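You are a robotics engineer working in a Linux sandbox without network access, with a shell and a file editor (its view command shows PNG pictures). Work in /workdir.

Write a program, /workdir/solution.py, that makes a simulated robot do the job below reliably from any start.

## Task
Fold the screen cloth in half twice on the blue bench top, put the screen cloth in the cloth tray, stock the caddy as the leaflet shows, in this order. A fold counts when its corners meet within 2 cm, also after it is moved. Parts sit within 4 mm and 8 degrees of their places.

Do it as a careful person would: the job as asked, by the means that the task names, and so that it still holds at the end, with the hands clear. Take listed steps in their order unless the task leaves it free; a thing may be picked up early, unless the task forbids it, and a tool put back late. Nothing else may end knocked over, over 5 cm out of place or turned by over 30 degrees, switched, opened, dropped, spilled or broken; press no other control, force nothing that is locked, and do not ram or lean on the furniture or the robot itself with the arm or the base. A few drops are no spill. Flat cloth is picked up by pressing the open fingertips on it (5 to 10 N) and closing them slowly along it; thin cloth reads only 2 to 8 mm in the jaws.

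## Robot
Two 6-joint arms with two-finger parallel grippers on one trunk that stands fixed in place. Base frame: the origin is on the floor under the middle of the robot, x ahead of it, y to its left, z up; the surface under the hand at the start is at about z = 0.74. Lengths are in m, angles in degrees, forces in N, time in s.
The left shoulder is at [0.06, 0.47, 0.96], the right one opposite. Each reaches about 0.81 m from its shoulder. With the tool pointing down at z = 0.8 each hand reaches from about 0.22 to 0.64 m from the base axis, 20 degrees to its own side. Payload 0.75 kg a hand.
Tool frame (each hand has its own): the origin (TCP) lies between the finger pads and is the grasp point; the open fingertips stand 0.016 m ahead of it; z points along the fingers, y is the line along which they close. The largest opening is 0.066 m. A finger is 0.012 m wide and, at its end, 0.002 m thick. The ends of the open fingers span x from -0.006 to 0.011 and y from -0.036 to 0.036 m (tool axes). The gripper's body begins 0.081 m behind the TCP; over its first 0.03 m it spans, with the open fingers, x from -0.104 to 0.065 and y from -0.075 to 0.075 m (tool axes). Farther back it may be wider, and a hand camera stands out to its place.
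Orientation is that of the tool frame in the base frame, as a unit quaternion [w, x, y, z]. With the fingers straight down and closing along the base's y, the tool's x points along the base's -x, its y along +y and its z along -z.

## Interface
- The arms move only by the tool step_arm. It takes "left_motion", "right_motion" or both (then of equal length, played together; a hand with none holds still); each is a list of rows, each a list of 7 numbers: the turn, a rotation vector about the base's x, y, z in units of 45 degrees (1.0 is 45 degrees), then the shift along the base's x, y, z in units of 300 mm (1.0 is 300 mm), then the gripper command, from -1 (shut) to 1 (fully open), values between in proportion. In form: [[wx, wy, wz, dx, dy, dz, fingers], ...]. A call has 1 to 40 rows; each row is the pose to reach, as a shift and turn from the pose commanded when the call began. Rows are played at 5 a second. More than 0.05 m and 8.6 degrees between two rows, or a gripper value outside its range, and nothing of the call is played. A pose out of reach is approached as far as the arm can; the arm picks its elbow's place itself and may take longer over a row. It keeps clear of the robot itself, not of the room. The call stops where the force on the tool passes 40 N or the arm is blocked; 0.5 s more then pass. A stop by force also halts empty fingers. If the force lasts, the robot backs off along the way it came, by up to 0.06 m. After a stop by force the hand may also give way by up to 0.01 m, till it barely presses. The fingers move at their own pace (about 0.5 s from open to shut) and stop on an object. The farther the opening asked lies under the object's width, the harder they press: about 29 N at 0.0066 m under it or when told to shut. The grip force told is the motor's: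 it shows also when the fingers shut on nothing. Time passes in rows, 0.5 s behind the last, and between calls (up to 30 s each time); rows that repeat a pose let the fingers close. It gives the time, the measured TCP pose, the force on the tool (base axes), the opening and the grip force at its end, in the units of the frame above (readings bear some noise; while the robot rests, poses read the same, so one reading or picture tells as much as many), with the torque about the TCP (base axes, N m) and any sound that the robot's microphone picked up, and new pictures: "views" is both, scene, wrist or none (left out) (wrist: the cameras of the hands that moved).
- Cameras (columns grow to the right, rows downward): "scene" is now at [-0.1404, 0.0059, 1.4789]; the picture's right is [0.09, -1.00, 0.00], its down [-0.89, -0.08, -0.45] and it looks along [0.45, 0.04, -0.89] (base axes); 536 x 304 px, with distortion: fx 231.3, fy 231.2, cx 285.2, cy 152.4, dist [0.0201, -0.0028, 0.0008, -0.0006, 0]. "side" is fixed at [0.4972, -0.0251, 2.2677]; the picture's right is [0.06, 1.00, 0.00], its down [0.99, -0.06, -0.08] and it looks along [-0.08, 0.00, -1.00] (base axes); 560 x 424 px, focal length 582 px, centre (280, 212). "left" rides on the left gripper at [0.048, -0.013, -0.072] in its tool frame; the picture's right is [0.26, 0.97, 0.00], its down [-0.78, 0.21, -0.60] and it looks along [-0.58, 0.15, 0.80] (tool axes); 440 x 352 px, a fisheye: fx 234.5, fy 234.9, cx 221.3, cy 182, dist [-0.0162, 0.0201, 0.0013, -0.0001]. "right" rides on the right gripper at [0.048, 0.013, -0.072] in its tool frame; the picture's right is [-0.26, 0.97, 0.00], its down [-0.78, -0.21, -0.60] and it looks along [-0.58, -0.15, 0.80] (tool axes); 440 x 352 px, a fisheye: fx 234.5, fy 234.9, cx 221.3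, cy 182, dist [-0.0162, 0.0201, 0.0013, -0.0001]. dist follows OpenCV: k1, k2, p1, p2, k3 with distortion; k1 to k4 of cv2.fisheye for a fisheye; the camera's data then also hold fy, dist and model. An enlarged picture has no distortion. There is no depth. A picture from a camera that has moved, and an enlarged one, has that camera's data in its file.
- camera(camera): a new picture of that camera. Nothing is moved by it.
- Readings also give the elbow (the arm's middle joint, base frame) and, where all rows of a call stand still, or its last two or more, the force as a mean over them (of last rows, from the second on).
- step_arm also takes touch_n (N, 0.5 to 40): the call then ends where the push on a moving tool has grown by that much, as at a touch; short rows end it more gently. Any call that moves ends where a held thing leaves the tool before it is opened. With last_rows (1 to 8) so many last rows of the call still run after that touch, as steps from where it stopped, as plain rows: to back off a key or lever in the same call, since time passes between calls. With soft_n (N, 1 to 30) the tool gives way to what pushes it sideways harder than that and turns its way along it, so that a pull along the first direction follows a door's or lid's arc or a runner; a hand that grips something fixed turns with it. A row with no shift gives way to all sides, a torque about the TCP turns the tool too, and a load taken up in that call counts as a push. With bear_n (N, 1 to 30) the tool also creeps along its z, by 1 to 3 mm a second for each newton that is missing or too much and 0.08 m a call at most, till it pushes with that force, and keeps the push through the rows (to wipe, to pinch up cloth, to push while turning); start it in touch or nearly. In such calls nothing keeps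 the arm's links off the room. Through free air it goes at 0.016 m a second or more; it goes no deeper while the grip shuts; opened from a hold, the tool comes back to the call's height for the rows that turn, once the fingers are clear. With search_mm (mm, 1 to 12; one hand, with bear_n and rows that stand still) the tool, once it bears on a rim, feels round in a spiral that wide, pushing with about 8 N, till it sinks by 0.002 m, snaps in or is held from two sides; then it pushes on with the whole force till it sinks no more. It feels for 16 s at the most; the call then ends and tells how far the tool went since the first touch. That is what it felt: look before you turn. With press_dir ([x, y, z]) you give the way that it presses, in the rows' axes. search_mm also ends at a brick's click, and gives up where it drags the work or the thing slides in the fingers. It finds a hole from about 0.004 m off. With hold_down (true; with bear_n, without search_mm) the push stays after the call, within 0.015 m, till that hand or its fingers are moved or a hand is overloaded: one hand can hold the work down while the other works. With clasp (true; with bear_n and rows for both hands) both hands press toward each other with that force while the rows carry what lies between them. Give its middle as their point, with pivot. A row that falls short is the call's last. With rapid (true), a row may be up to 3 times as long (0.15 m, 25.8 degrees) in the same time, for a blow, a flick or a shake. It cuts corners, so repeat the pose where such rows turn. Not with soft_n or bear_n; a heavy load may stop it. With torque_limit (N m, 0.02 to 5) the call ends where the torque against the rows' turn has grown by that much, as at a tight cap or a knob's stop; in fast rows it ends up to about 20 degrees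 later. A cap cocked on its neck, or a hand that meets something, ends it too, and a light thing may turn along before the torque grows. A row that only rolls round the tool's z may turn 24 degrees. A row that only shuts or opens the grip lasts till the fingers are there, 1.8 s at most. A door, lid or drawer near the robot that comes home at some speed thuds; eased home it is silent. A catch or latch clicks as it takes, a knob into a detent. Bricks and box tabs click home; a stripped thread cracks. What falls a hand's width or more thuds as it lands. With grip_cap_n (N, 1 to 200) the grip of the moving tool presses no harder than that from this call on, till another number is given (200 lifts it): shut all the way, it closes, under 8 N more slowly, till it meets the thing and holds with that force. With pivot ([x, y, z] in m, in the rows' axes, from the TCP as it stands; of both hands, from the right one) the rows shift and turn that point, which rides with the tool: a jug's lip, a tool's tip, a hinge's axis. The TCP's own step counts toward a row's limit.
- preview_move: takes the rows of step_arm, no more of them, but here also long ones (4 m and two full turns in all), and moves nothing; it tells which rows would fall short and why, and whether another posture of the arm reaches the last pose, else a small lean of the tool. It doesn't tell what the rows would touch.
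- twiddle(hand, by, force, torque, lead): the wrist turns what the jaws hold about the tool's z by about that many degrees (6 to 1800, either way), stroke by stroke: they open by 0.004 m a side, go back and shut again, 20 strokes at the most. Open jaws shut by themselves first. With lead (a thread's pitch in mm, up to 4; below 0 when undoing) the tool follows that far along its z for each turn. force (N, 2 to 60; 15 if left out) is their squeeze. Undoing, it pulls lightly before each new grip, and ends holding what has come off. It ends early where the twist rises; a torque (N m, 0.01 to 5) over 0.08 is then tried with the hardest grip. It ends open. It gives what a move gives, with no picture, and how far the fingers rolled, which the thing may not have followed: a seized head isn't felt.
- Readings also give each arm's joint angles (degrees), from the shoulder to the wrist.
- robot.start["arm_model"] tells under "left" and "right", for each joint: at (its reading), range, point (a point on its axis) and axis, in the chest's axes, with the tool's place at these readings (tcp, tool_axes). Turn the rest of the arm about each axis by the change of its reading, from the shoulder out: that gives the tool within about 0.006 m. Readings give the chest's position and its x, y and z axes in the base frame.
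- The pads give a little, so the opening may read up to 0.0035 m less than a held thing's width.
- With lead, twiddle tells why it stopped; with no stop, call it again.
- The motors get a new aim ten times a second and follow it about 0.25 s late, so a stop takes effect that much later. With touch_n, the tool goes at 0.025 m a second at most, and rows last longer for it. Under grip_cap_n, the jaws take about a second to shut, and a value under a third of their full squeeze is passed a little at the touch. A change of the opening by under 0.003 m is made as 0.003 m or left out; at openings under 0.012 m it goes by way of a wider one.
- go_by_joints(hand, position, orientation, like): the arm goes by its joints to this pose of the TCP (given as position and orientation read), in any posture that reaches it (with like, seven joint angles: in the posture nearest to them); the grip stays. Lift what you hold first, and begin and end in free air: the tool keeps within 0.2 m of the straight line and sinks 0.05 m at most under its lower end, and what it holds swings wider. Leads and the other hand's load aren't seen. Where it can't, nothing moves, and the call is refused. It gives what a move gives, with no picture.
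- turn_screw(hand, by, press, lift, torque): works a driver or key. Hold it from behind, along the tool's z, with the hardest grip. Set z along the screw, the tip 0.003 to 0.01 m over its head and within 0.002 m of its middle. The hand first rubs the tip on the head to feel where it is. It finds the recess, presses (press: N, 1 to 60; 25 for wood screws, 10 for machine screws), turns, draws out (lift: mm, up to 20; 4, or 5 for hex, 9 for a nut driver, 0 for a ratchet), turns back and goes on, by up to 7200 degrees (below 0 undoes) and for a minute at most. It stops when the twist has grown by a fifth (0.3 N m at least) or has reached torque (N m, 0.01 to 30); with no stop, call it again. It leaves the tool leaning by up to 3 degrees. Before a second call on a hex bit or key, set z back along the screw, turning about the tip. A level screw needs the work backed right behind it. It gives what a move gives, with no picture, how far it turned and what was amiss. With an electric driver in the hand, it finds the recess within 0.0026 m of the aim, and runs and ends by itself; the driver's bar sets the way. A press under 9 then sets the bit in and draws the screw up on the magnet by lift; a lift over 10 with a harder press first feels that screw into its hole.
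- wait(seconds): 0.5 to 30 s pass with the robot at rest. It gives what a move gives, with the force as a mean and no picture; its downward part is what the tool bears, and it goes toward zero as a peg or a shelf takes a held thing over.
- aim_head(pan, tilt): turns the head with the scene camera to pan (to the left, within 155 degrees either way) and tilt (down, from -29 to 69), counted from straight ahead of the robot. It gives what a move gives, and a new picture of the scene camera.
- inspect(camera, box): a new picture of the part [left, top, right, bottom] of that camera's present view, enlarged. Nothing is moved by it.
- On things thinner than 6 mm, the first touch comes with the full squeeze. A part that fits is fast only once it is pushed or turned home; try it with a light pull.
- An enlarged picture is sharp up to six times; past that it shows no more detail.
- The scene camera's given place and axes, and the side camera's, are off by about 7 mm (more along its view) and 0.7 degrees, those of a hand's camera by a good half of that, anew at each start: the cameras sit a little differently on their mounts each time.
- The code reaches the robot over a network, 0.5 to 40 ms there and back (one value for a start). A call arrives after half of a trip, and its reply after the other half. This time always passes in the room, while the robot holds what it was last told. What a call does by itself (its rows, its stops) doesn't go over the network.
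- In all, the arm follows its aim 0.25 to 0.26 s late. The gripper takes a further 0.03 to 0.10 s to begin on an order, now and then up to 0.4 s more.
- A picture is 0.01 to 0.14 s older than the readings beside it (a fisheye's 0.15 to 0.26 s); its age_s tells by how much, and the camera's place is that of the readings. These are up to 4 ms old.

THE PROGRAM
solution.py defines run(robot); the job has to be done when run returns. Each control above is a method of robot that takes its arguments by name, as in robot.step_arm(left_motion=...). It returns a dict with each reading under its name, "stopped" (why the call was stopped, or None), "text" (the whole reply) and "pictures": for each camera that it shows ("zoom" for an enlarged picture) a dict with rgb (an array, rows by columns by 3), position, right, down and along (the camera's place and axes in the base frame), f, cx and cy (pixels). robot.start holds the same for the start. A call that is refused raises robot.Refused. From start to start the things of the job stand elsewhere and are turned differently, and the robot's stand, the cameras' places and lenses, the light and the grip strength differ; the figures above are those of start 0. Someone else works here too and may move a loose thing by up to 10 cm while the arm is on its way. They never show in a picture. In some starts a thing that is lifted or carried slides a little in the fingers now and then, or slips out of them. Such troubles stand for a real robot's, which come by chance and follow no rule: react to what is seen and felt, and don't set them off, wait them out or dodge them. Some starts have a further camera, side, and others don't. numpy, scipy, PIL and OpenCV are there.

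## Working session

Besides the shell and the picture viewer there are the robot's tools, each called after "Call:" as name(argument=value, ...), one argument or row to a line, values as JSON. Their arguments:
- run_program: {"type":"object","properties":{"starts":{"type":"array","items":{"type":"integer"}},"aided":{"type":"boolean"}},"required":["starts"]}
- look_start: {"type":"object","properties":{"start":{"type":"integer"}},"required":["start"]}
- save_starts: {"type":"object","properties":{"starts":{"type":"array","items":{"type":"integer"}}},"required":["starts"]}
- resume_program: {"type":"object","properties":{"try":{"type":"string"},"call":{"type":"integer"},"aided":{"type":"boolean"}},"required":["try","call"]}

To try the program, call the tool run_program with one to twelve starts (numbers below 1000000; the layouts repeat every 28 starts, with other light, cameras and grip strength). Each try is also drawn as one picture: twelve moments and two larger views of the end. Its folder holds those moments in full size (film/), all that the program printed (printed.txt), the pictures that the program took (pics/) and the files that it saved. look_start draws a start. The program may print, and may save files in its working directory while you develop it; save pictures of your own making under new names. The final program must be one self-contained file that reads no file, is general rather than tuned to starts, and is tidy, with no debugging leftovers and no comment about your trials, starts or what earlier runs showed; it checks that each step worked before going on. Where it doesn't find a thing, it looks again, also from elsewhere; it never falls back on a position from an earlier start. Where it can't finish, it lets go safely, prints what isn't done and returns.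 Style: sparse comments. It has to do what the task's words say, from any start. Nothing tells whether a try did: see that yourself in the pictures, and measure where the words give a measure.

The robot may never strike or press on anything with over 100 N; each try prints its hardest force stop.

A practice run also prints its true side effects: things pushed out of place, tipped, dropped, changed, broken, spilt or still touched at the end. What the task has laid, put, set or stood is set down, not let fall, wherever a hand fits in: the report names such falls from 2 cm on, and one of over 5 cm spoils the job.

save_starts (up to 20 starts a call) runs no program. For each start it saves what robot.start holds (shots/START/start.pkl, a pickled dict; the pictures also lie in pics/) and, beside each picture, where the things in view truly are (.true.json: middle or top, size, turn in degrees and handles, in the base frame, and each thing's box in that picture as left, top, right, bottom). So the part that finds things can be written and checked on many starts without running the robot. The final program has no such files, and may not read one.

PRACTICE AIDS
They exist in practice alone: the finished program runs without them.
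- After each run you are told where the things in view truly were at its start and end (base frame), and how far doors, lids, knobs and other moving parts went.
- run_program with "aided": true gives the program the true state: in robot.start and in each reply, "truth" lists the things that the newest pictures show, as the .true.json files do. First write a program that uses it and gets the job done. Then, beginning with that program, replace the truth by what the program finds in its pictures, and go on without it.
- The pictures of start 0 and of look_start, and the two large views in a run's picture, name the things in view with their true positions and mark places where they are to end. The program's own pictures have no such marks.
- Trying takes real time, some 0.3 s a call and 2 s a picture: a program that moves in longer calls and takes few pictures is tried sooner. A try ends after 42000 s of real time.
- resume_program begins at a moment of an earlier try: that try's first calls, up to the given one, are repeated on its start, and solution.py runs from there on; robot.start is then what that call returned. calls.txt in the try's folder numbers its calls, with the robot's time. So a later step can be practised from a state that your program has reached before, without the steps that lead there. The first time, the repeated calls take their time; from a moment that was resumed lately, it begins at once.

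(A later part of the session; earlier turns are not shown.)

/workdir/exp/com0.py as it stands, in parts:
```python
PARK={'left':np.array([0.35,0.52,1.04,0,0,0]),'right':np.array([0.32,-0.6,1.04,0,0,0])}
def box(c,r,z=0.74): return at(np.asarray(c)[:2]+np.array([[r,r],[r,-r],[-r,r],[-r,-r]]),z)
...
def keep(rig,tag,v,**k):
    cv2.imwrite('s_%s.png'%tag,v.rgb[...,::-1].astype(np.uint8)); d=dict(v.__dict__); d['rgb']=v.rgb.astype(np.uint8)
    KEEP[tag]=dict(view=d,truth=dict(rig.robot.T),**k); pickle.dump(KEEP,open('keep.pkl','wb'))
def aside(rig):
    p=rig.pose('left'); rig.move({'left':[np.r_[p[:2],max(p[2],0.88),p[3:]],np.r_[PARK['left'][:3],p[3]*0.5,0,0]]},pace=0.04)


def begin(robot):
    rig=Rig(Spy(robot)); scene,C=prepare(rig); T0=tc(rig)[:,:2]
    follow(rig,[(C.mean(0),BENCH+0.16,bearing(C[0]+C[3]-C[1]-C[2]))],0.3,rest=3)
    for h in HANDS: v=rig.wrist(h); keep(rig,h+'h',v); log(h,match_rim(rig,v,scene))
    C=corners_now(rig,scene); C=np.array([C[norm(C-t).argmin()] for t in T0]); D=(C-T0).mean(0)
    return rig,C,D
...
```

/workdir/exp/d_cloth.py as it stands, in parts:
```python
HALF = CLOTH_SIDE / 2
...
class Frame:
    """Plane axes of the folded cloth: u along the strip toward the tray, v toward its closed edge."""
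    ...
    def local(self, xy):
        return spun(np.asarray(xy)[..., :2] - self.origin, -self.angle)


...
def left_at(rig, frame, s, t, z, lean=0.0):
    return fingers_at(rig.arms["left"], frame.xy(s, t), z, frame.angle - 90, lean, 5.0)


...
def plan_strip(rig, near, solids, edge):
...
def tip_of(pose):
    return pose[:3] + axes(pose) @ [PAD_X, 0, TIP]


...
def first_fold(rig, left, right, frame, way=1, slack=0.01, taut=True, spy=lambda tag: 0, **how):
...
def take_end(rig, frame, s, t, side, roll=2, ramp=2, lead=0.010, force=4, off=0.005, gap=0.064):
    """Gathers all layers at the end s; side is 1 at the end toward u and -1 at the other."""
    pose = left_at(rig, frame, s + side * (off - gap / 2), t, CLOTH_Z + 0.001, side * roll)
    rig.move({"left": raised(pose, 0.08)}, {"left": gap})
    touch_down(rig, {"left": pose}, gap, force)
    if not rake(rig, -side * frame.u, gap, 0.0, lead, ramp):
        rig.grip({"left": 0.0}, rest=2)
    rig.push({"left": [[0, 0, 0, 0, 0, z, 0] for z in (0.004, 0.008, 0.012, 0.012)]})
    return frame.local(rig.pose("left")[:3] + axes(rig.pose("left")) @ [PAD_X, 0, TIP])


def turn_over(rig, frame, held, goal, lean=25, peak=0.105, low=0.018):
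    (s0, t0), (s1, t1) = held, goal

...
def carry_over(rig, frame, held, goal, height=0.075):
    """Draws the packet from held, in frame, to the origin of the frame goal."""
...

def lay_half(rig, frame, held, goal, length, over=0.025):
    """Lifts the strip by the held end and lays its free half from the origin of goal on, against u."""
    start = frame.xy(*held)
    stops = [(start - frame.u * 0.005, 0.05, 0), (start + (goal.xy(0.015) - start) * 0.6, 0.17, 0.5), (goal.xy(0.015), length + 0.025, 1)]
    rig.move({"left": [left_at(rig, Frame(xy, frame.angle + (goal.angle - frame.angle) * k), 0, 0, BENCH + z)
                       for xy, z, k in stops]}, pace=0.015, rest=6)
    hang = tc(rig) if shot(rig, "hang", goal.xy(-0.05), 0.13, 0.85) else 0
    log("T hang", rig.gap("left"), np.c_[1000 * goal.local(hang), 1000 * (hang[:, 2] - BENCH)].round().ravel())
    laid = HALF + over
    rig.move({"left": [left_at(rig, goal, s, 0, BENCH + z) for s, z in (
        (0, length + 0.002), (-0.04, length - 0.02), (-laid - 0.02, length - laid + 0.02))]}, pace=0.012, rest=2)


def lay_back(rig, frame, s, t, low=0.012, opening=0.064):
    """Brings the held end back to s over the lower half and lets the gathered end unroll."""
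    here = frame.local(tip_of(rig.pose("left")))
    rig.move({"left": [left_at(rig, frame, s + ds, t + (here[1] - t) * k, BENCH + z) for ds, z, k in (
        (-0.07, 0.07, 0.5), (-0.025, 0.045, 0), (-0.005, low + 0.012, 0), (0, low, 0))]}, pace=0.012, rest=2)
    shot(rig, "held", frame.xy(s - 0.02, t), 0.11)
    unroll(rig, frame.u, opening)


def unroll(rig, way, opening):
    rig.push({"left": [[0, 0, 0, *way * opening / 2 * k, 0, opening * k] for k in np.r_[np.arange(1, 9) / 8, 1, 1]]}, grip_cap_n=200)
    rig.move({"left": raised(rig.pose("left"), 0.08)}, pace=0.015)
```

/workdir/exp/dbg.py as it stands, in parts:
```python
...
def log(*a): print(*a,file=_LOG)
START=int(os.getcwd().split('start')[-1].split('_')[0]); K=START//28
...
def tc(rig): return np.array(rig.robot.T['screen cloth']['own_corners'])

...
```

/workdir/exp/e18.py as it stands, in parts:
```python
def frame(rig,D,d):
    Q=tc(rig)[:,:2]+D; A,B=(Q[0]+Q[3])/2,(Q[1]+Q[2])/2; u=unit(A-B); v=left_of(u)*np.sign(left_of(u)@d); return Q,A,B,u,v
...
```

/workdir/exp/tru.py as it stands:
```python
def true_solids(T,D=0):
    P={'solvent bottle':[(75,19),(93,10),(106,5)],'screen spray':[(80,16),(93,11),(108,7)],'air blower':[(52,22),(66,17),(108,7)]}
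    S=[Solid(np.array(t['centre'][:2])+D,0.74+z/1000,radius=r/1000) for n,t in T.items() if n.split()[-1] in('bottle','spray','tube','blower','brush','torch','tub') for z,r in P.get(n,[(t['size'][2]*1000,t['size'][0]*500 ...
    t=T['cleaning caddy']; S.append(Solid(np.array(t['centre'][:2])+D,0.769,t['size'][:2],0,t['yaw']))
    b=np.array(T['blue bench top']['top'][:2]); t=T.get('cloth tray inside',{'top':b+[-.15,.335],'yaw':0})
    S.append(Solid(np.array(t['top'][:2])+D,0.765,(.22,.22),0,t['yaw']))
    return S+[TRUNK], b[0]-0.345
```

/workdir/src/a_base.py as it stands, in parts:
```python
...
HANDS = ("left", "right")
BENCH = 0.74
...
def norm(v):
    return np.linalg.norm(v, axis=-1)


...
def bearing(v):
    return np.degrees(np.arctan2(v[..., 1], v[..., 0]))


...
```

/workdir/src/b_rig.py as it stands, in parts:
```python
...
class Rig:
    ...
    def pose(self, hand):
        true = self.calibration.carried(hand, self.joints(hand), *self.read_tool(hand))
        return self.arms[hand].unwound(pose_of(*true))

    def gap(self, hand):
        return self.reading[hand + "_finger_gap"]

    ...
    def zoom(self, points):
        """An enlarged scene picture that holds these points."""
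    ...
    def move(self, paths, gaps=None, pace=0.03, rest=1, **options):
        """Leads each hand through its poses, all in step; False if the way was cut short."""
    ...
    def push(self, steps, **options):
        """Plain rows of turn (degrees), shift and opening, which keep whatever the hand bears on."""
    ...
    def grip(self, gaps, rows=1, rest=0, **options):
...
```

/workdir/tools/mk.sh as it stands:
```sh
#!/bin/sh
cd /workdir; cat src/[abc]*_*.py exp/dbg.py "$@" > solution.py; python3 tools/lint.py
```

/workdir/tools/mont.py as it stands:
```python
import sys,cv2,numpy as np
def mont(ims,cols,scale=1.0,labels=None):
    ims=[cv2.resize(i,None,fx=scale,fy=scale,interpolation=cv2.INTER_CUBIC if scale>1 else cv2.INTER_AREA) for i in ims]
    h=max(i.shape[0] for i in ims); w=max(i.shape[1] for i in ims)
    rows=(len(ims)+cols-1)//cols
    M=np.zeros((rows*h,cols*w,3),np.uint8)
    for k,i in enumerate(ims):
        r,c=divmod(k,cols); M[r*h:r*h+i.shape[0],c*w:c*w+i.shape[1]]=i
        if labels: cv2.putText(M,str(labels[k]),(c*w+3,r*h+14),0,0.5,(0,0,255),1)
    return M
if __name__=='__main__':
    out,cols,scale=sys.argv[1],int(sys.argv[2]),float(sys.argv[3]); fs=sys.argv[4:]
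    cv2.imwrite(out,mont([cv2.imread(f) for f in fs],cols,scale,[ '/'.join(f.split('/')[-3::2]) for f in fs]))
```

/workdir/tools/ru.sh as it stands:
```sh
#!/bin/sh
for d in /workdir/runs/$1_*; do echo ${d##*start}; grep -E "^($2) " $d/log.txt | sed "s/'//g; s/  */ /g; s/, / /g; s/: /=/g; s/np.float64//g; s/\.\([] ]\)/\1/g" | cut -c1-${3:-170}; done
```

Call:
run_program(
  starts=[31,37,47,54,55,38,43,45],
  aided=true,
)

```text
start 31: the program ran to its end; ended at 152 s after 71 calls; force stops 0; side effects: none; picture: runs/032_start31/film.png
truly, at the start (base frame, m): screen cloth middle [0.457, 0.018, 0.741], its own corners [[0.303, 0.163, 0.741], [0.311, -0.135, 0.741], [0.61, -0.122, 0.742], [0.6, 0.167, 0.741]], 100% lying open; blue bench top top [0.585, -0.025, 0.74], turned -90.0 degrees; cloth tray inside top [0.435, 0.31, 0.744], turned -90.0 degrees; cleaning caddy middle [0.546, -0.325, 0.754], turned -91.0 degrees; solvent bottle middle [0.39, -0.497, 0.793], turned -140.0 degrees; screen spray middle [0.364, -0.224, 0.794], turned -172.0 degrees; finger cot tube middle [0.261, -0.328, 0.775], turned -76.0 degrees; air blower middle [0.297, -0.207, 0.794], turned 120.0 degrees; swab tube middle [0.43, -0.283, 0.783], turned -7.0 degrees; lens brush middle [0.446, -0.42, 0.78], turned -14.0 degrees; inspection torch middle [0.323, -0.293, 0.782], turned -31.0 degrees; sticker tub middle [0.348, -0.408, 0.769], turned 25.0 degrees; cloth tray middle [0.435, 0.31, 0.752], turned -90.0 degrees
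truly, at the end (base frame, m): screen cloth middle [0.444, 0.292, 0.753], its own corners [[0.492, 0.34, 0.767], [0.485, 0.383, 0.745], [0.484, 0.334, 0.747], [0.507, 0.342, 0.768]], 28% lying open; blue bench top top [0.585, -0.025, 0.74], turned -90.0 degrees; cloth tray inside top [0.435, 0.31, 0.744], turned -90.0 degrees; cleaning caddy middle [0.546, -0.325, 0.754], turned -91.0 degrees; solvent bottle middle [0.39, -0.497, 0.793], turned -140.0 degrees; screen spray middle [0.364, -0.224, 0.794], turned -172.0 degrees; finger cot tube middle [0.261, -0.328, 0.775], turned -76.0 degrees; air blower middle [0.297, -0.207, 0.794], turned 120.0 degrees; swab tube middle [0.43, -0.283, 0.783], turned -7.0 degrees; lens brush middle [0.446, -0.42, 0.78], turned -14.0 degrees; inspection torch middle [0.323, -0.293, 0.782], turned -31.0 degrees; sticker tub middle [0.348, -0.408, 0.769], turned 25.0 degrees

start 37: the program ran to its end; ended at 124 s after 60 calls; force stops 0; side effects: none; picture: runs/032_start37/film.png
truly, at the start (base frame, m): screen cloth middle [0.484, 0.059, 0.741], its own corners [[0.342, 0.216, 0.741], [0.327, -0.082, 0.741], [0.625, -0.092, 0.742], [0.638, 0.196, 0.741]], 100% lying open; blue bench top top [0.585, 0.025, 0.74], turned -90.0 degrees; cloth tray inside top [0.435, 0.36, 0.744], turned -90.0 degrees; cleaning caddy middle [0.507, -0.409, 0.754], turned -89.0 degrees; solvent bottle middle [0.352, -0.357, 0.793], turned -1.0 degrees; screen spray middle [0.339, -0.222, 0.794], turned 50.0 degrees; finger cot tube middle [0.291, -0.343, 0.775], turned -10.0 degrees; air blower middle [0.602, -0.226, 0.794], turned 103.0 degrees; swab tube middle [0.274, -0.485, 0.783], turned -42.0 degrees; lens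 brush middle [0.284, -0.113, 0.78], turned 97.0 degrees; inspection torch middle [0.351, -0.512, 0.782], turned 6.0 degrees; sticker tub middle [0.36, -0.142, 0.769], turned -89.0 degrees; leaflet middle [0.771, -0.227, 0.873], turned -97.0 degrees
truly, at the end (base frame, m): screen cloth middle [0.43, 0.103, 0.752], its own corners [[0.477, 0.14, 0.746], [0.492, 0.159, 0.741], [0.513, 0.171, 0.745], [0.471, 0.152, 0.751]], 22% lying open; blue bench top top [0.585, 0.025, 0.74], turned -90.0 degrees; cloth tray inside top [0.435, 0.36, 0.744], turned -90.0 degrees; cleaning caddy middle [0.507, -0.409, 0.754], turned -89.0 degrees; solvent bottle middle [0.352, -0.357, 0.793], turned -1.0 degrees; screen spray middle [0.339, -0.222, 0.794], turned 50.0 degrees; finger cot tube middle [0.291, -0.343, 0.775], turned -10.0 degrees; air blower middle [0.602, -0.226, 0.794], turned 103.0 degrees; swab tube middle [0.274, -0.485, 0.783], turned -42.0 degrees; lens brush middle [0.284, -0.113, 0.78], turned 97.0 degrees; inspection torch middle [0.351, -0.512, 0.782], turned 6.0 degrees; sticker tub middle [0.36, -0.142, 0.769], turned -89.0 degrees; cloth tray middle [0.435, 0.36, 0.752], turned -90.0 degrees

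start 47: the program ran to its end; ended at 161 s after 71 calls; force stops 0; side effects: none; picture: runs/032_start47/film.png
truly, at the start (base frame, m): screen cloth middle [0.407, 0.12, 0.741], its own corners [[0.243, 0.253, 0.741], [0.273, -0.043, 0.741], [0.57, -0.008, 0.742], [0.539, 0.279, 0.741]], 100% lying open; blue bench top top [0.585, 0.075, 0.74], turned -90.0 degrees; cloth tray inside top [0.435, 0.41, 0.744], turned -90.0 degrees; cleaning caddy middle [0.554, -0.308, 0.754], turned -65.0 degrees; solvent bottle middle [0.398, -0.307, 0.793], turned 50.0 degrees; screen spray middle [0.264, -0.337, 0.794], turned -171.0 degrees; finger cot tube middle [0.329, -0.388, 0.775], turned 166.0 degrees; air blower middle [0.293, -0.264, 0.794], turned 148.0 degrees; swab tube middle [0.291, -0.1, 0.783], turned -156.0 degrees; lens brush middle [0.447, -0.135, 0.78], turned -152.0 degrees; inspection torch middle [0.368, -0.442, 0.782], turned 43.0 degrees; sticker tub middle [0.385, -0.114, 0.769], turned -142.0 degrees; cloth tray middle [0.435, 0.41, 0.752], turned -90.0 degrees
truly, at the end (base frame, m): screen cloth middle [0.436, 0.396, 0.753], its own corners [[0.494, 0.437, 0.77], [0.516, 0.41, 0.745], [0.516, 0.378, 0.745], [0.496, 0.425, 0.772]], 21% lying open; blue bench top top [0.585, 0.075, 0.74], turned -90.0 degrees; cloth tray inside top [0.435, 0.41, 0.744], turned -90.0 degrees; cleaning caddy middle [0.554, -0.308, 0.754], turned -65.0 degrees; solvent bottle middle [0.398, -0.307, 0.793], turned 50.0 degrees; screen spray middle [0.264, -0.337, 0.794], turned -171.0 degrees; finger cot tube middle [0.329, -0.388, 0.775], turned 166.0 degrees; air blower middle [0.293, -0.264, 0.794], turned 148.0 degrees; swab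 tube middle [0.291, -0.1, 0.783], turned -156.0 degrees; lens brush middle [0.447, -0.135, 0.78], turned -152.0 degrees; inspection torch middle [0.368, -0.442, 0.782], turned 43.0 degrees; sticker tub middle [0.385, -0.114, 0.769], turned -142.0 degrees; cloth tray middle [0.435, 0.41, 0.752], turned -90.0 degrees; red lead middle [0.392, -0.865, 0.742]; red power plug middle [0.54, -0.83, 0.745], turned -90.0 degrees

start 54: the program ran to its end; ended at 131 s after 63 calls; force stops 0; side effects: none; picture: runs/032_start54/film.png
truly, at the start (base frame, m): screen cloth middle [0.482, 0.06, 0.741], its own corners [[0.323, 0.198, 0.741], [0.343, -0.098, 0.741], [0.64, -0.073, 0.742], [0.619, 0.214, 0.741]], 100% lying open; blue bench top top [0.635, 0.025, 0.74], turned -90.0 degrees; cloth tray inside top [0.485, 0.36, 0.744], turned -90.0 degrees; cleaning caddy middle [0.604, -0.38, 0.754], turned 75.0 degrees; solvent bottle middle [0.412, -0.305, 0.793], turned 83.0 degrees; screen spray middle [0.472, -0.381, 0.794], turned 127.0 degrees; finger cot tube middle [0.458, -0.194, 0.775], turned 31.0 degrees; air blower middle [0.422, -0.475, 0.794], turned -167.0 degrees; swab tube middle [0.301, -0.421, 0.783], turned -62.0 degrees; lens brush middle [0.645, -0.109, 0.78], turned 153.0 degrees; inspection torch middle [0.476, -0.254, 0.782], turned -149.0 degrees; sticker tub middle [0.372, -0.154, 0.769], turned 71.0 degrees; cloth tray middle [0.485, 0.36, 0.752], turned -90.0 degrees
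truly, at the end (base frame, m): screen cloth middle [0.397, 0.081, 0.75], its own corners [[0.445, 0.108, 0.743], [0.464, 0.166, 0.741], [0.469, 0.149, 0.741], [0.416, 0.124, 0.743]], 26% lying open; blue bench top top [0.635, 0.025, 0.74], turned -90.0 degrees; cloth tray inside top [0.485, 0.36, 0.744], turned -90.0 degrees; cleaning caddy middle [0.604, -0.38, 0.754], turned 75.0 degrees; solvent bottle middle [0.412, -0.305, 0.793], turned 83.0 degrees; screen spray middle [0.472, -0.381, 0.794], turned 127.0 degrees; finger cot tube middle [0.458, -0.194, 0.775], turned 31.0 degrees; air blower middle [0.422, -0.475, 0.794], turned -167.0 degrees; swab tube middle [0.301, -0.421, 0.783], turned -62.0 degrees; lens brush middle [0.645, -0.109, 0.78], turned 153.0 degrees; inspection torch middle [0.476, -0.254, 0.782], turned -149.0 degrees; sticker tub middle [0.372, -0.154, 0.769], turned 71.0 degrees; cloth tray middle [0.485, 0.36, 0.752], turned -90.0 degrees

start 55: the program ran to its end; ended at 153 s after 72 calls; force stops 0; side effects: none; picture: runs/032_start55/film.png
truly, at the start (base frame, m): screen cloth middle [0.394, 0.067, 0.741], its own corners [[0.219, 0.186, 0.741], [0.274, -0.107, 0.741], [0.567, -0.047, 0.742], [0.512, 0.236, 0.741]], 100% lying open; blue bench top top [0.535, 0.025, 0.74], turned -90.0 degrees; cloth tray inside top [0.385, 0.36, 0.744], turned -90.0 degrees; cleaning caddy middle [0.486, -0.272, 0.754], turned -84.0 degrees; solvent bottle middle [0.353, -0.366, 0.793], turned -72.0 degrees; screen spray middle [0.224, -0.494, 0.794], turned -83.0 degrees; finger cot tube middle [0.303, -0.444, 0.775], turned 75.0 degrees; air blower middle [0.4, -0.517, 0.794], turned 96.0 degrees; swab tube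 middle [0.355, -0.255, 0.783], turned -151.0 degrees; lens brush middle [0.351, -0.315, 0.78], turned 90.0 degrees; inspection torch middle [0.328, -0.171, 0.782], turned 86.0 degrees; sticker tub middle [0.22, -0.246, 0.769], turned -54.0 degrees; leaflet middle [0.713, -0.184, 0.873], turned -84.0 degrees; cloth tray middle [0.385, 0.36, 0.752], turned -90.0 degrees
truly, at the end (base frame, m): screen cloth middle [0.392, 0.347, 0.756], its own corners [[0.439, 0.371, 0.766], [0.419, 0.446, 0.745], [0.449, 0.443, 0.745], [0.443, 0.377, 0.768]], 24% lying open; blue bench top top [0.535, 0.025, 0.74], turned -90.0 degrees; cloth tray inside top [0.385, 0.36, 0.744], turned -90.0 degrees; cleaning caddy middle [0.486, -0.272, 0.754], turned -84.0 degrees; solvent bottle middle [0.353, -0.366, 0.793], turned -72.0 degrees; screen spray middle [0.224, -0.494, 0.794], turned -83.0 degrees; finger cot tube middle [0.303, -0.444, 0.775], turned 75.0 degrees; air blower middle [0.4, -0.517, 0.794], turned 96.0 degrees; swab tube middle [0.355, -0.255, 0.783], turned -151.0 degrees; lens brush middle [0.351, -0.315, 0.78], turned 90.0 degrees; inspection torch middle [0.328, -0.171, 0.782], turned 86.0 degrees; sticker tub middle [0.22, -0.246, 0.769], turned -54.0 degrees; cloth tray middle [0.385, 0.36, 0.752], turned -90.0 degrees; red lead middle [0.342, -0.915, 0.742]

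start 38: the program ran to its end; ended at 189 s after 94 calls; force stops 1, the hardest at 43 N; side effects: cs dots on the floor; picture: runs/032_start38/film.png
truly, at the start (base frame, m): screen cloth middle [0.427, 0.119, 0.741], its own corners [[0.254, 0.241, 0.741], [0.304, -0.053, 0.741], [0.598, 0.002, 0.742], [0.547, 0.286, 0.741]], 100% lying open; blue bench top top [0.585, 0.075, 0.74], turned -90.0 degrees; cloth tray inside top [0.435, 0.41, 0.744], turned -90.0 degrees; cleaning caddy middle [0.546, -0.3, 0.754], turned 111.0 degrees; solvent bottle middle [0.306, -0.212, 0.793], turned 126.0 degrees; screen spray middle [0.442, -0.128, 0.794], turned 157.0 degrees; finger cot tube middle [0.386, -0.201, 0.775], turned 99.0 degrees; air blower middle [0.305, -0.397, 0.794], turned 1.0 degrees; swab tube middle [0.361, -0.3, 0.783], turned -80.0 degrees; lens brush middle [0.324, -0.114, 0.78], turned -101.0 degrees; inspection torch middle [0.319, -0.469, 0.782], turned -78.0 degrees; sticker tub middle [0.269, -0.044, 0.769], turned -130.0 degrees
truly, at the end (base frame, m): screen cloth middle [0.385, 0.099, 0.745], its own corners [[0.465, 0.219, 0.741], [0.41, -0.053, 0.741], [0.413, -0.053, 0.743], [0.479, 0.215, 0.741]], 45% lying open; blue bench top top [0.585, 0.075, 0.74], turned -90.0 degrees; cloth tray inside top [0.435, 0.41, 0.744], turned -90.0 degrees; cleaning caddy middle [0.546, -0.3, 0.754], turned 111.0 degrees; solvent bottle middle [0.306, -0.212, 0.793], turned 126.0 degrees; screen spray middle [0.442, -0.128, 0.794], turned 157.0 degrees; finger cot tube middle [0.386, -0.201, 0.775], turned 99.0 degrees; air blower middle [0.305, -0.397, 0.794], turned 1.0 degrees; swab tube middle [0.361, -0.3, 0.783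], turned -80.0 degrees; lens brush middle [0.362, -0.077, 0.751], turned -31.0 degrees; inspection torch middle [0.319, -0.469, 0.782], turned -78.0 degrees; sticker tub middle [0.396, -0.237, 0.018], turned -124.0 degrees; cloth tray middle [0.435, 0.41, 0.752], turned -90.0 degrees; red lead middle [0.392, -0.865, 0.742]

start 43: the program ran to its end; ended at 150 s after 71 calls; force stops 0; side effects: none; picture: runs/032_start43/film.png
truly, at the start (base frame, m): screen cloth middle [0.467, 0.057, 0.741], its own corners [[0.309, 0.198, 0.741], [0.325, -0.099, 0.741], [0.623, -0.078, 0.742], [0.606, 0.21, 0.741]], 100% lying open; blue bench top top [0.585, 0.025, 0.74], turned -90.0 degrees; cloth tray inside top [0.435, 0.36, 0.744], turned -90.0 degrees; cleaning caddy middle [0.585, -0.282, 0.754], turned -89.0 degrees; solvent bottle middle [0.546, -0.467, 0.793], turned 120.0 degrees; screen spray middle [0.347, -0.14, 0.794], turned -118.0 degrees; finger cot tube middle [0.433, -0.196, 0.775], turned -109.0 degrees; air blower middle [0.339, -0.456, 0.794], turned -77.0 degrees; swab tube middle [0.383, -0.323, 0.783], turned 75.0 degrees; lens brush middle [0.282, -0.281, 0.78], turned -89.0 degrees; inspection torch middle [0.331, -0.317, 0.782], turned 164.0 degrees; sticker tub middle [0.282, -0.205, 0.769], turned 43.0 degrees
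truly, at the end (base frame, m): screen cloth middle [0.448, 0.341, 0.756], its own corners [[0.501, 0.357, 0.754], [0.486, 0.406, 0.747], [0.527, 0.412, 0.745], [0.512, 0.369, 0.747]], 29% lying open; blue bench top top [0.585, 0.025, 0.74], turned -90.0 degrees; cloth tray inside top [0.435, 0.36, 0.744], turned -90.0 degrees; cleaning caddy middle [0.585, -0.282, 0.754], turned -89.0 degrees; solvent bottle middle [0.546, -0.467, 0.793], turned 120.0 degrees; screen spray middle [0.347, -0.14, 0.794], turned -118.0 degrees; finger cot tube middle [0.433, -0.196, 0.775], turned -109.0 degrees; air blower middle [0.339, -0.456, 0.794], turned -77.0 degrees; swab tube middle [0.383, -0.323, 0.783], turned 75.0 degrees; lens brush middle [0.282, -0.281, 0.78], turned -89.0 degrees; inspection torch middle [0.331, -0.317, 0.782], turned 164.0 degrees; sticker tub middle [0.282, -0.205, 0.769], turned 43.0 degrees; cloth tray middle [0.435, 0.36, 0.752], turned -90.0 degrees; red lead middle [0.392, -0.915, 0.742]

start 45: the program ran to its end; ended at 151 s after 73 calls; force stops 1, the hardest at 42 N; side effects: none; picture: runs/032_start45/film.png
truly, at the start (base frame, m): screen cloth middle [0.397, 0.068, 0.741], its own corners [[0.251, 0.221, 0.741], [0.243, -0.077, 0.741], [0.542, -0.08, 0.742], [0.548, 0.209, 0.741]], 100% lying open; blue bench top top [0.535, 0.025, 0.74], turned -90.0 degrees; cloth tray inside top [0.385, 0.36, 0.744], turned -90.0 degrees; cleaning caddy middle [0.518, -0.411, 0.754], turned -89.0 degrees; solvent bottle middle [0.387, -0.519, 0.793], turned 156.0 degrees; screen spray middle [0.293, -0.296, 0.794], turned 68.0 degrees; finger cot tube middle [0.39, -0.396, 0.775], turned -9.0 degrees; air blower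 middle [0.233, -0.199, 0.794], turned 111.0 degrees; swab tube middle [0.442, -0.143, 0.783], turned 63.0 degrees; lens brush middle [0.293, -0.406, 0.78], turned -78.0 degrees; inspection torch middle [0.352, -0.225, 0.782], turned -46.0 degrees; sticker tub middle [0.233, -0.339, 0.769], turned -1.0 degrees; cloth tray middle [0.385, 0.36, 0.752], turned -90.0 degrees
truly, at the end (base frame, m): screen cloth middle [0.39, 0.373, 0.755], its own corners [[0.442, 0.427, 0.755], [0.431, 0.466, 0.745], [0.377, 0.387, 0.745], [0.449, 0.431, 0.751]], 24% lying open; blue bench top top [0.535, 0.025, 0.74], turned -90.0 degrees; cloth tray inside top [0.385, 0.36, 0.744], turned -90.0 degrees; cleaning caddy middle [0.518, -0.411, 0.754], turned -89.0 degrees; solvent bottle middle [0.387, -0.519, 0.793], turned 156.0 degrees; screen spray middle [0.293, -0.296, 0.794], turned 68.0 degrees; finger cot tube middle [0.39, -0.396, 0.775], turned -9.0 degrees; air blower middle [0.233, -0.199, 0.794], turned 111.0 degrees; swab tube middle [0.442, -0.143, 0.783], turned 63.0 degrees; lens brush middle [0.293, -0.406, 0.78], turned -78.0 degrees; inspection torch middle [0.352, -0.225, 0.782], turned -46.0 degrees; sticker tub middle [0.233, -0.339, 0.769], turned -1.0 degrees; cloth tray middle [0.385, 0.36, 0.752], turned -90.0 degrees; red lead middle [0.342, -0.915, 0.742]
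```

```bash
cd /workdir; tools/ru.sh 032 'T|STOP|SHORT' 130; python3 tools/mont.py /tmp/m.png 4 0.8 runs/032_start{31,37,47,54}/s_{hang,half,held,g}.png
```

```text
31
T f1 [ -4 -10] [-1 -6]
T take 2 8 0.0029 [-68 69]
T hang 0.0031 [ 51 -43 271 -9 -69 1 21 -80 11 64 -37 265]
T half [ 6 -91 0 1 -54 0]
T f2 0.01 0.035 (2 37 1) (-27 36 15) (-20 39 18) max 47 top 33 len 69
T tray 0.0097 0.0081 (49 -1 4) (6 -8 26) (8 -23 27) max 52 top 43 len 58
37
T f1 [-3 -5] [-2 -1]
T take 2 8 0.0034 [-65 69]
T hang 0.0034 [ 53 -37 274 -14 -76 1 -10 -97 15 44 -40 299]
T half [-13 -93 0 -11 -73 0]
T f2 0.02 0.064 (-12 21 0) (-31 36 5) (-19 42 10) max 48 top 47 len 53
38
T f1 [ -5 -10] [-3 -3]
T take 2 8 0.0088 [-66 71]
T again [ 0 -18] [ 1 -3]
STOP call 63 stopped in row 4 (left hand)=the force on the tool passed its limit at 43 N (the readings are from after the stop); t
T take 3.5 8 0.0086 [-23 71]
T again [ 3 -13] [ 1 -3]
T take 3.5 4 0.0076 [-66 70]
T again [ 1 -15] [ 1 -3]
T hang 0.0644 [ 4 -48 1 -268 7 1 -268 4 3 0 -62 1]
T half [-273 -1 2 -273 2 0]
T f2 0.02 0.064 (0 3 0) (272 -52 0) (268 -66 0) max 278 top 35 len -17
43
T f1 [-4 -7] [-3 -2]
T take 2 4 0.0034 [-68 71]
T hang 0.0034 [ 57 -37 266 -3 -60 1 12 -81 8 67 -37 265]
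T half [ 7 -84 0 -8 -61 0]
T f2 0.02 0.064 (-18 24 0) (-39 33 3) (-27 38 4) max 51 top 35 len 48
T tray 0.0061 0.0058 (-6 41 6) (-55 26 13) (-43 15 6) max 61 top 53 len 45
45
T f1 [-4 -7] [-2 -5]
T take 3.5 4 0.003 [-67 70]
T hang 0.003 [ 50 -48 263 2 -66 1 19 -72 8 52 -48 264]
T half [ 8 -82 0 7 -60 0]
T f2 0.01 0.064 (5 24 0) (-18 29 13) (-7 25 15) max 37 top 36 len 75
STOP call 66 stopped in row 3 (left hand)=the force on the tool passed its limit at 42 N (the readings are from after the stop); t
T tray 0.0092 0.0041 (79 -54 4) (40 -65 14) (44 -72 10) max 96 top 43 len 55
47
T f1 [-2 -6] [ 0 -8]
T take 3.5 8 0.0062 [-66 69]
T hang 0.0046 [ 50 -42 260 -33 -61 1 -31 -68 2 51 -48 263]
T half [-34 -65 2 -32 -62 0]
T f2 0.02 0.035 (2 3 0) (-19 20 4) (-24 19 9) max 32 top 26 len 41
T tray 0.0051 0.0049 (32 0 4) (59 22 29) (47 20 31) max 68 top 36 len 16
54
STOP call 31 stopped in row 5 (left hand)=the held thing left the tool; the commanded pose is now the measured one
T f1 [-3 -6] [-1 -7]
T take 2 8 0.0033 [-67 69]
T hang 0.003 [ 46 -53 254 18 -21 9 5 -51 2 62 -30 256]
T half [-21 -62 0 -4 -57 0]
T f2 0.02 0.035 (17 5 0) (-41 24 2) (-25 53 2) max 64 top 45 len 56
55
T f1 [ -6 -11] [-4 -3]
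T take 3.5 8 0.0032 [-67 71]
T hang 0.0032 [ 53 -34 259 3 -66 1 21 -68 8 57 -28 257]
T half [-19 -79 3 1 -66 0]
T f2 0.01 0.035 (23 7 0) (-13 31 30) (-1 19 28) max 53 top 35 len 50
T tray 0.005 0.005 (3 30 4) (-72 10 25) (-66 6 27) max 80 top 54 len 62
```

View /tmp/m.png

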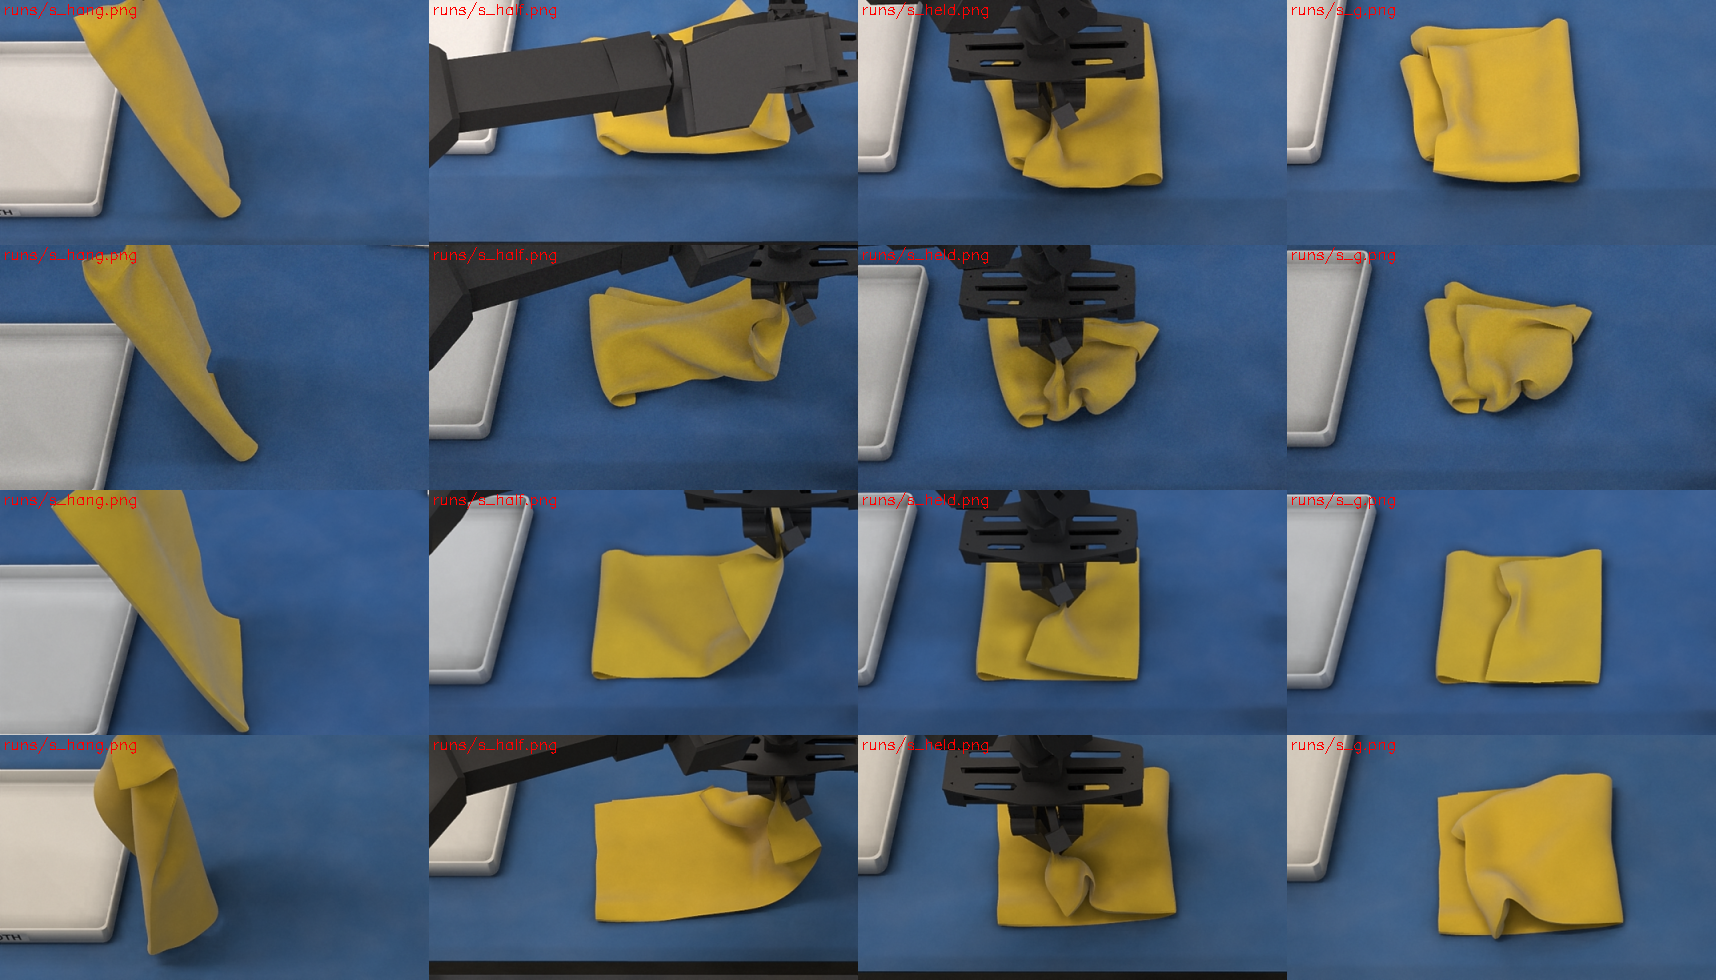

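```bash
cd /workdir
python3 - <<'E'
s=open('exp/d_cloth.py').read()
a=s.index('def lay_half'); b=s.index('def lay_back')
s=s[:a]+'''def hang_strip(rig, frame, held, goal):
    start = frame.xy(*held)
    stops = [(start - frame.u * 0.01, 0.05, 0), (start + (goal.xy(0.005) - start) * 0.5, 0.17, 0.5), (goal.xy(0.005), 0.305, 1)]
    rig.move({"left": [left_at(rig, Frame(xy, frame.angle + (goal.angle - frame.angle) * k), 0, 0, BENCH + z)
                       for xy, z, k in stops]}, pace=0.015, rest=10)


def lay_half(rig, goal, length, over=0.0, lead=0.02):
    """Lays the free half of the hanging strip from the origin of goal on, against u."""
    laid = HALF + over
    rig.move({"left": [left_at(rig, goal, s, 0, BENCH + z) for s, z in (
        (0.005, length + 0.012), (-0.015, length - 0.002), (-0.03 - lead, length - 0.03), (-laid - lead, length - laid + 0.005))]},
        pace=0.012, rest=2)


'''+s[b:]
s=s.replace('''        (-0.07, 0.07, 0.5), (-0.025, 0.045, 0), (-0.005, low + 0.012, 0), (0, low, 0))]}, pace=0.012, rest=2)''','''        (-0.075, 0.095, 0.5), (-0.035, 0.07, 0), (-0.012, 0.04, 0), (0, low, 0))]}, pace=0.012, rest=2)''')
s=s.replace('''    rig.push({"left": [[0, 0, 0, 0, 0, z, 0] for z in (0.004, 0.008, 0.012, 0.012)]})
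''','''    rig.push({"left": [[0, 0, 0, 0, 0, z, 0] for z in (0.004, 0.008, 0.012, 0.012)]})
    if rig.gap("left") > 0.0072:
        g = rig.gap("left")
        rig.grip({"left": 0.0}, rest=3, grip_cap_n=200)
        log("T squeeze", g, rig.gap("left"), rig.reading["left_grip_force"])
''')
open('exp/d_cloth.py','w').write(s)
E
cat > exp/e26.py <<'E'
def run(robot):
    rng=np.random.default_rng(START+26); ch=lambda *a:a[rng.integers(len(a))]
    rig,C,D=begin(robot); S,edge=true_solids(rig.robot.T,D); F=Frame(C.mean(0),bearing(C[0]+C[3]-C[1]-C[2]))
    f,m=plan_strip(rig,C.mean(0),S,edge); g=first_fold(rig,(C[0]+C[3])/2-F.v*0.003,(C[1]+C[2])/2-F.v*0.003,f,gap=0.04,force=8)
    rig.move({h:[rig.pose(h)+[0,0.1*s,0.05,0,0,0],PARK[h]] for h,s in zip(HANDS,(1,-1))},pace=0.04)
    def look(tag,r=0.17,s=0,I=[0,1,2,3],z=0.75):
        keep(rig,tag,rig.zoom(box(f.xy(s),r,z)),D=D,f=(f.origin,f.angle),I=I,pose=rig.pose('left')); t=rig.robot.T['screen cloth']; Q=tc(rig)[I]; L=np.c_[f.local(Q[:,:2]+D),Q[:,2]-0.741]; R=(L-L[0]*[1,1,0])*1000
        return L,' '.join('(%.0f %.0f %.0f)'%tuple(r) for r in R[1:])+' max %.0f top %.0f len %.0f'%(1000*norm(Q[:,None]-Q).max(),t['top_z']*1000-740,1000*(L[:,0].mean()-f.local(t['centre'][:2]+D)[0]))
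    mm=lambda a:' '.join('(%s)'%' '.join('%.0f'%(1000*v) for v in r) for r in a)
    L,_=look('c'); o=lambda L:mm([(L[3]-L[0])[:2],(L[2]-L[1])[:2]]); log('T f1',o(L))
    if not g or np.abs(np.r_[L[3]-L[0],L[2]-L[1]]).max()>0.02: return
    for n in range(3):
        roll,force=ch(2,3.5),ch(4,7); end=L[[0,3],0].max(); t0=L[[0,3],1].mean(); held=take_end(rig,f,end,t0+0.072,1,roll=roll,force=force); log('T take',roll,force,rig.gap('left'))
        if 0.0027<rig.gap('left'): break
        rig.push({'left':[0,0,0,0,0,-0.008,0]}); unroll(rig,f.u,0.064); aside(rig); L,_=look('c'); log('T again',o(L))
    tray=S[-2]; goal=Frame([f.origin[0]+0.01,tray.centre[1]-0.18],90); hang_strip(rig,f,held,goal); f=goal; I=[2,1,0,3]
    for n in range(3):
        L,_=look('hang%d'%n,0.15,-0.03,I,0.87); log('T hang',rig.gap('left'),mm(L)); over,lead=ch(-0.01,0.01),ch(0.01,0.03)
        lay_half(rig,f,0.262,over,lead); L,txt=look('half%d'%n,0.13,-0.07,I); log('T  half',over,lead,mm(L))
        s=L[:2,0].mean()-0.038; t=L[:2,1].mean()+0.07; here=f.local(tip_of(rig.pose('left'))); low=ch(0.010,0.02)
        rig.move({'left':[left_at(rig,f,s+ds,t+(here[1]-t)*k,BENCH+z) for ds,z,k in((-0.075,0.095,0.5),(-0.035,0.07,0),(-0.012,0.04,0),(0,low,0))]},pace=0.012,rest=2)
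        L,txt=look('held%d'%n,0.11,-0.075,I); log('T  held',low,txt)
        if n<2: hang_strip(rig,f,(s,t),f)
    op=ch(0.035,0.064); unroll(rig,f.u,op); aside(rig)
    L,txt=look('g',0.11,-0.075,I); log('T f2',op,txt)
    if np.ptp(L[:,:2],axis=0).max()>0.03: return
    held=take_end(rig,f,L[:,0].max(),L[:,1].mean()+0.072,1,roll=5,ramp=4,lead=0.006,force=6,off=0.005); g0=rig.gap('left')
    goal=Frame(tray.centre+[0,0.08-(L[:,0].max()-held[0])],90); g=carry_over(rig,f,held,goal); f=Frame(tray.centre,90)
    rig.move({'left':PARK['left']+[0,0.15,0,0,0,0]}); L,txt=look('j',0.13,0,I); log('T tray',g0,g,txt)
E
tools/mk.sh exp/d_cloth.py exp/tru.py exp/com0.py exp/e26.py
```

```text
(no output)
```

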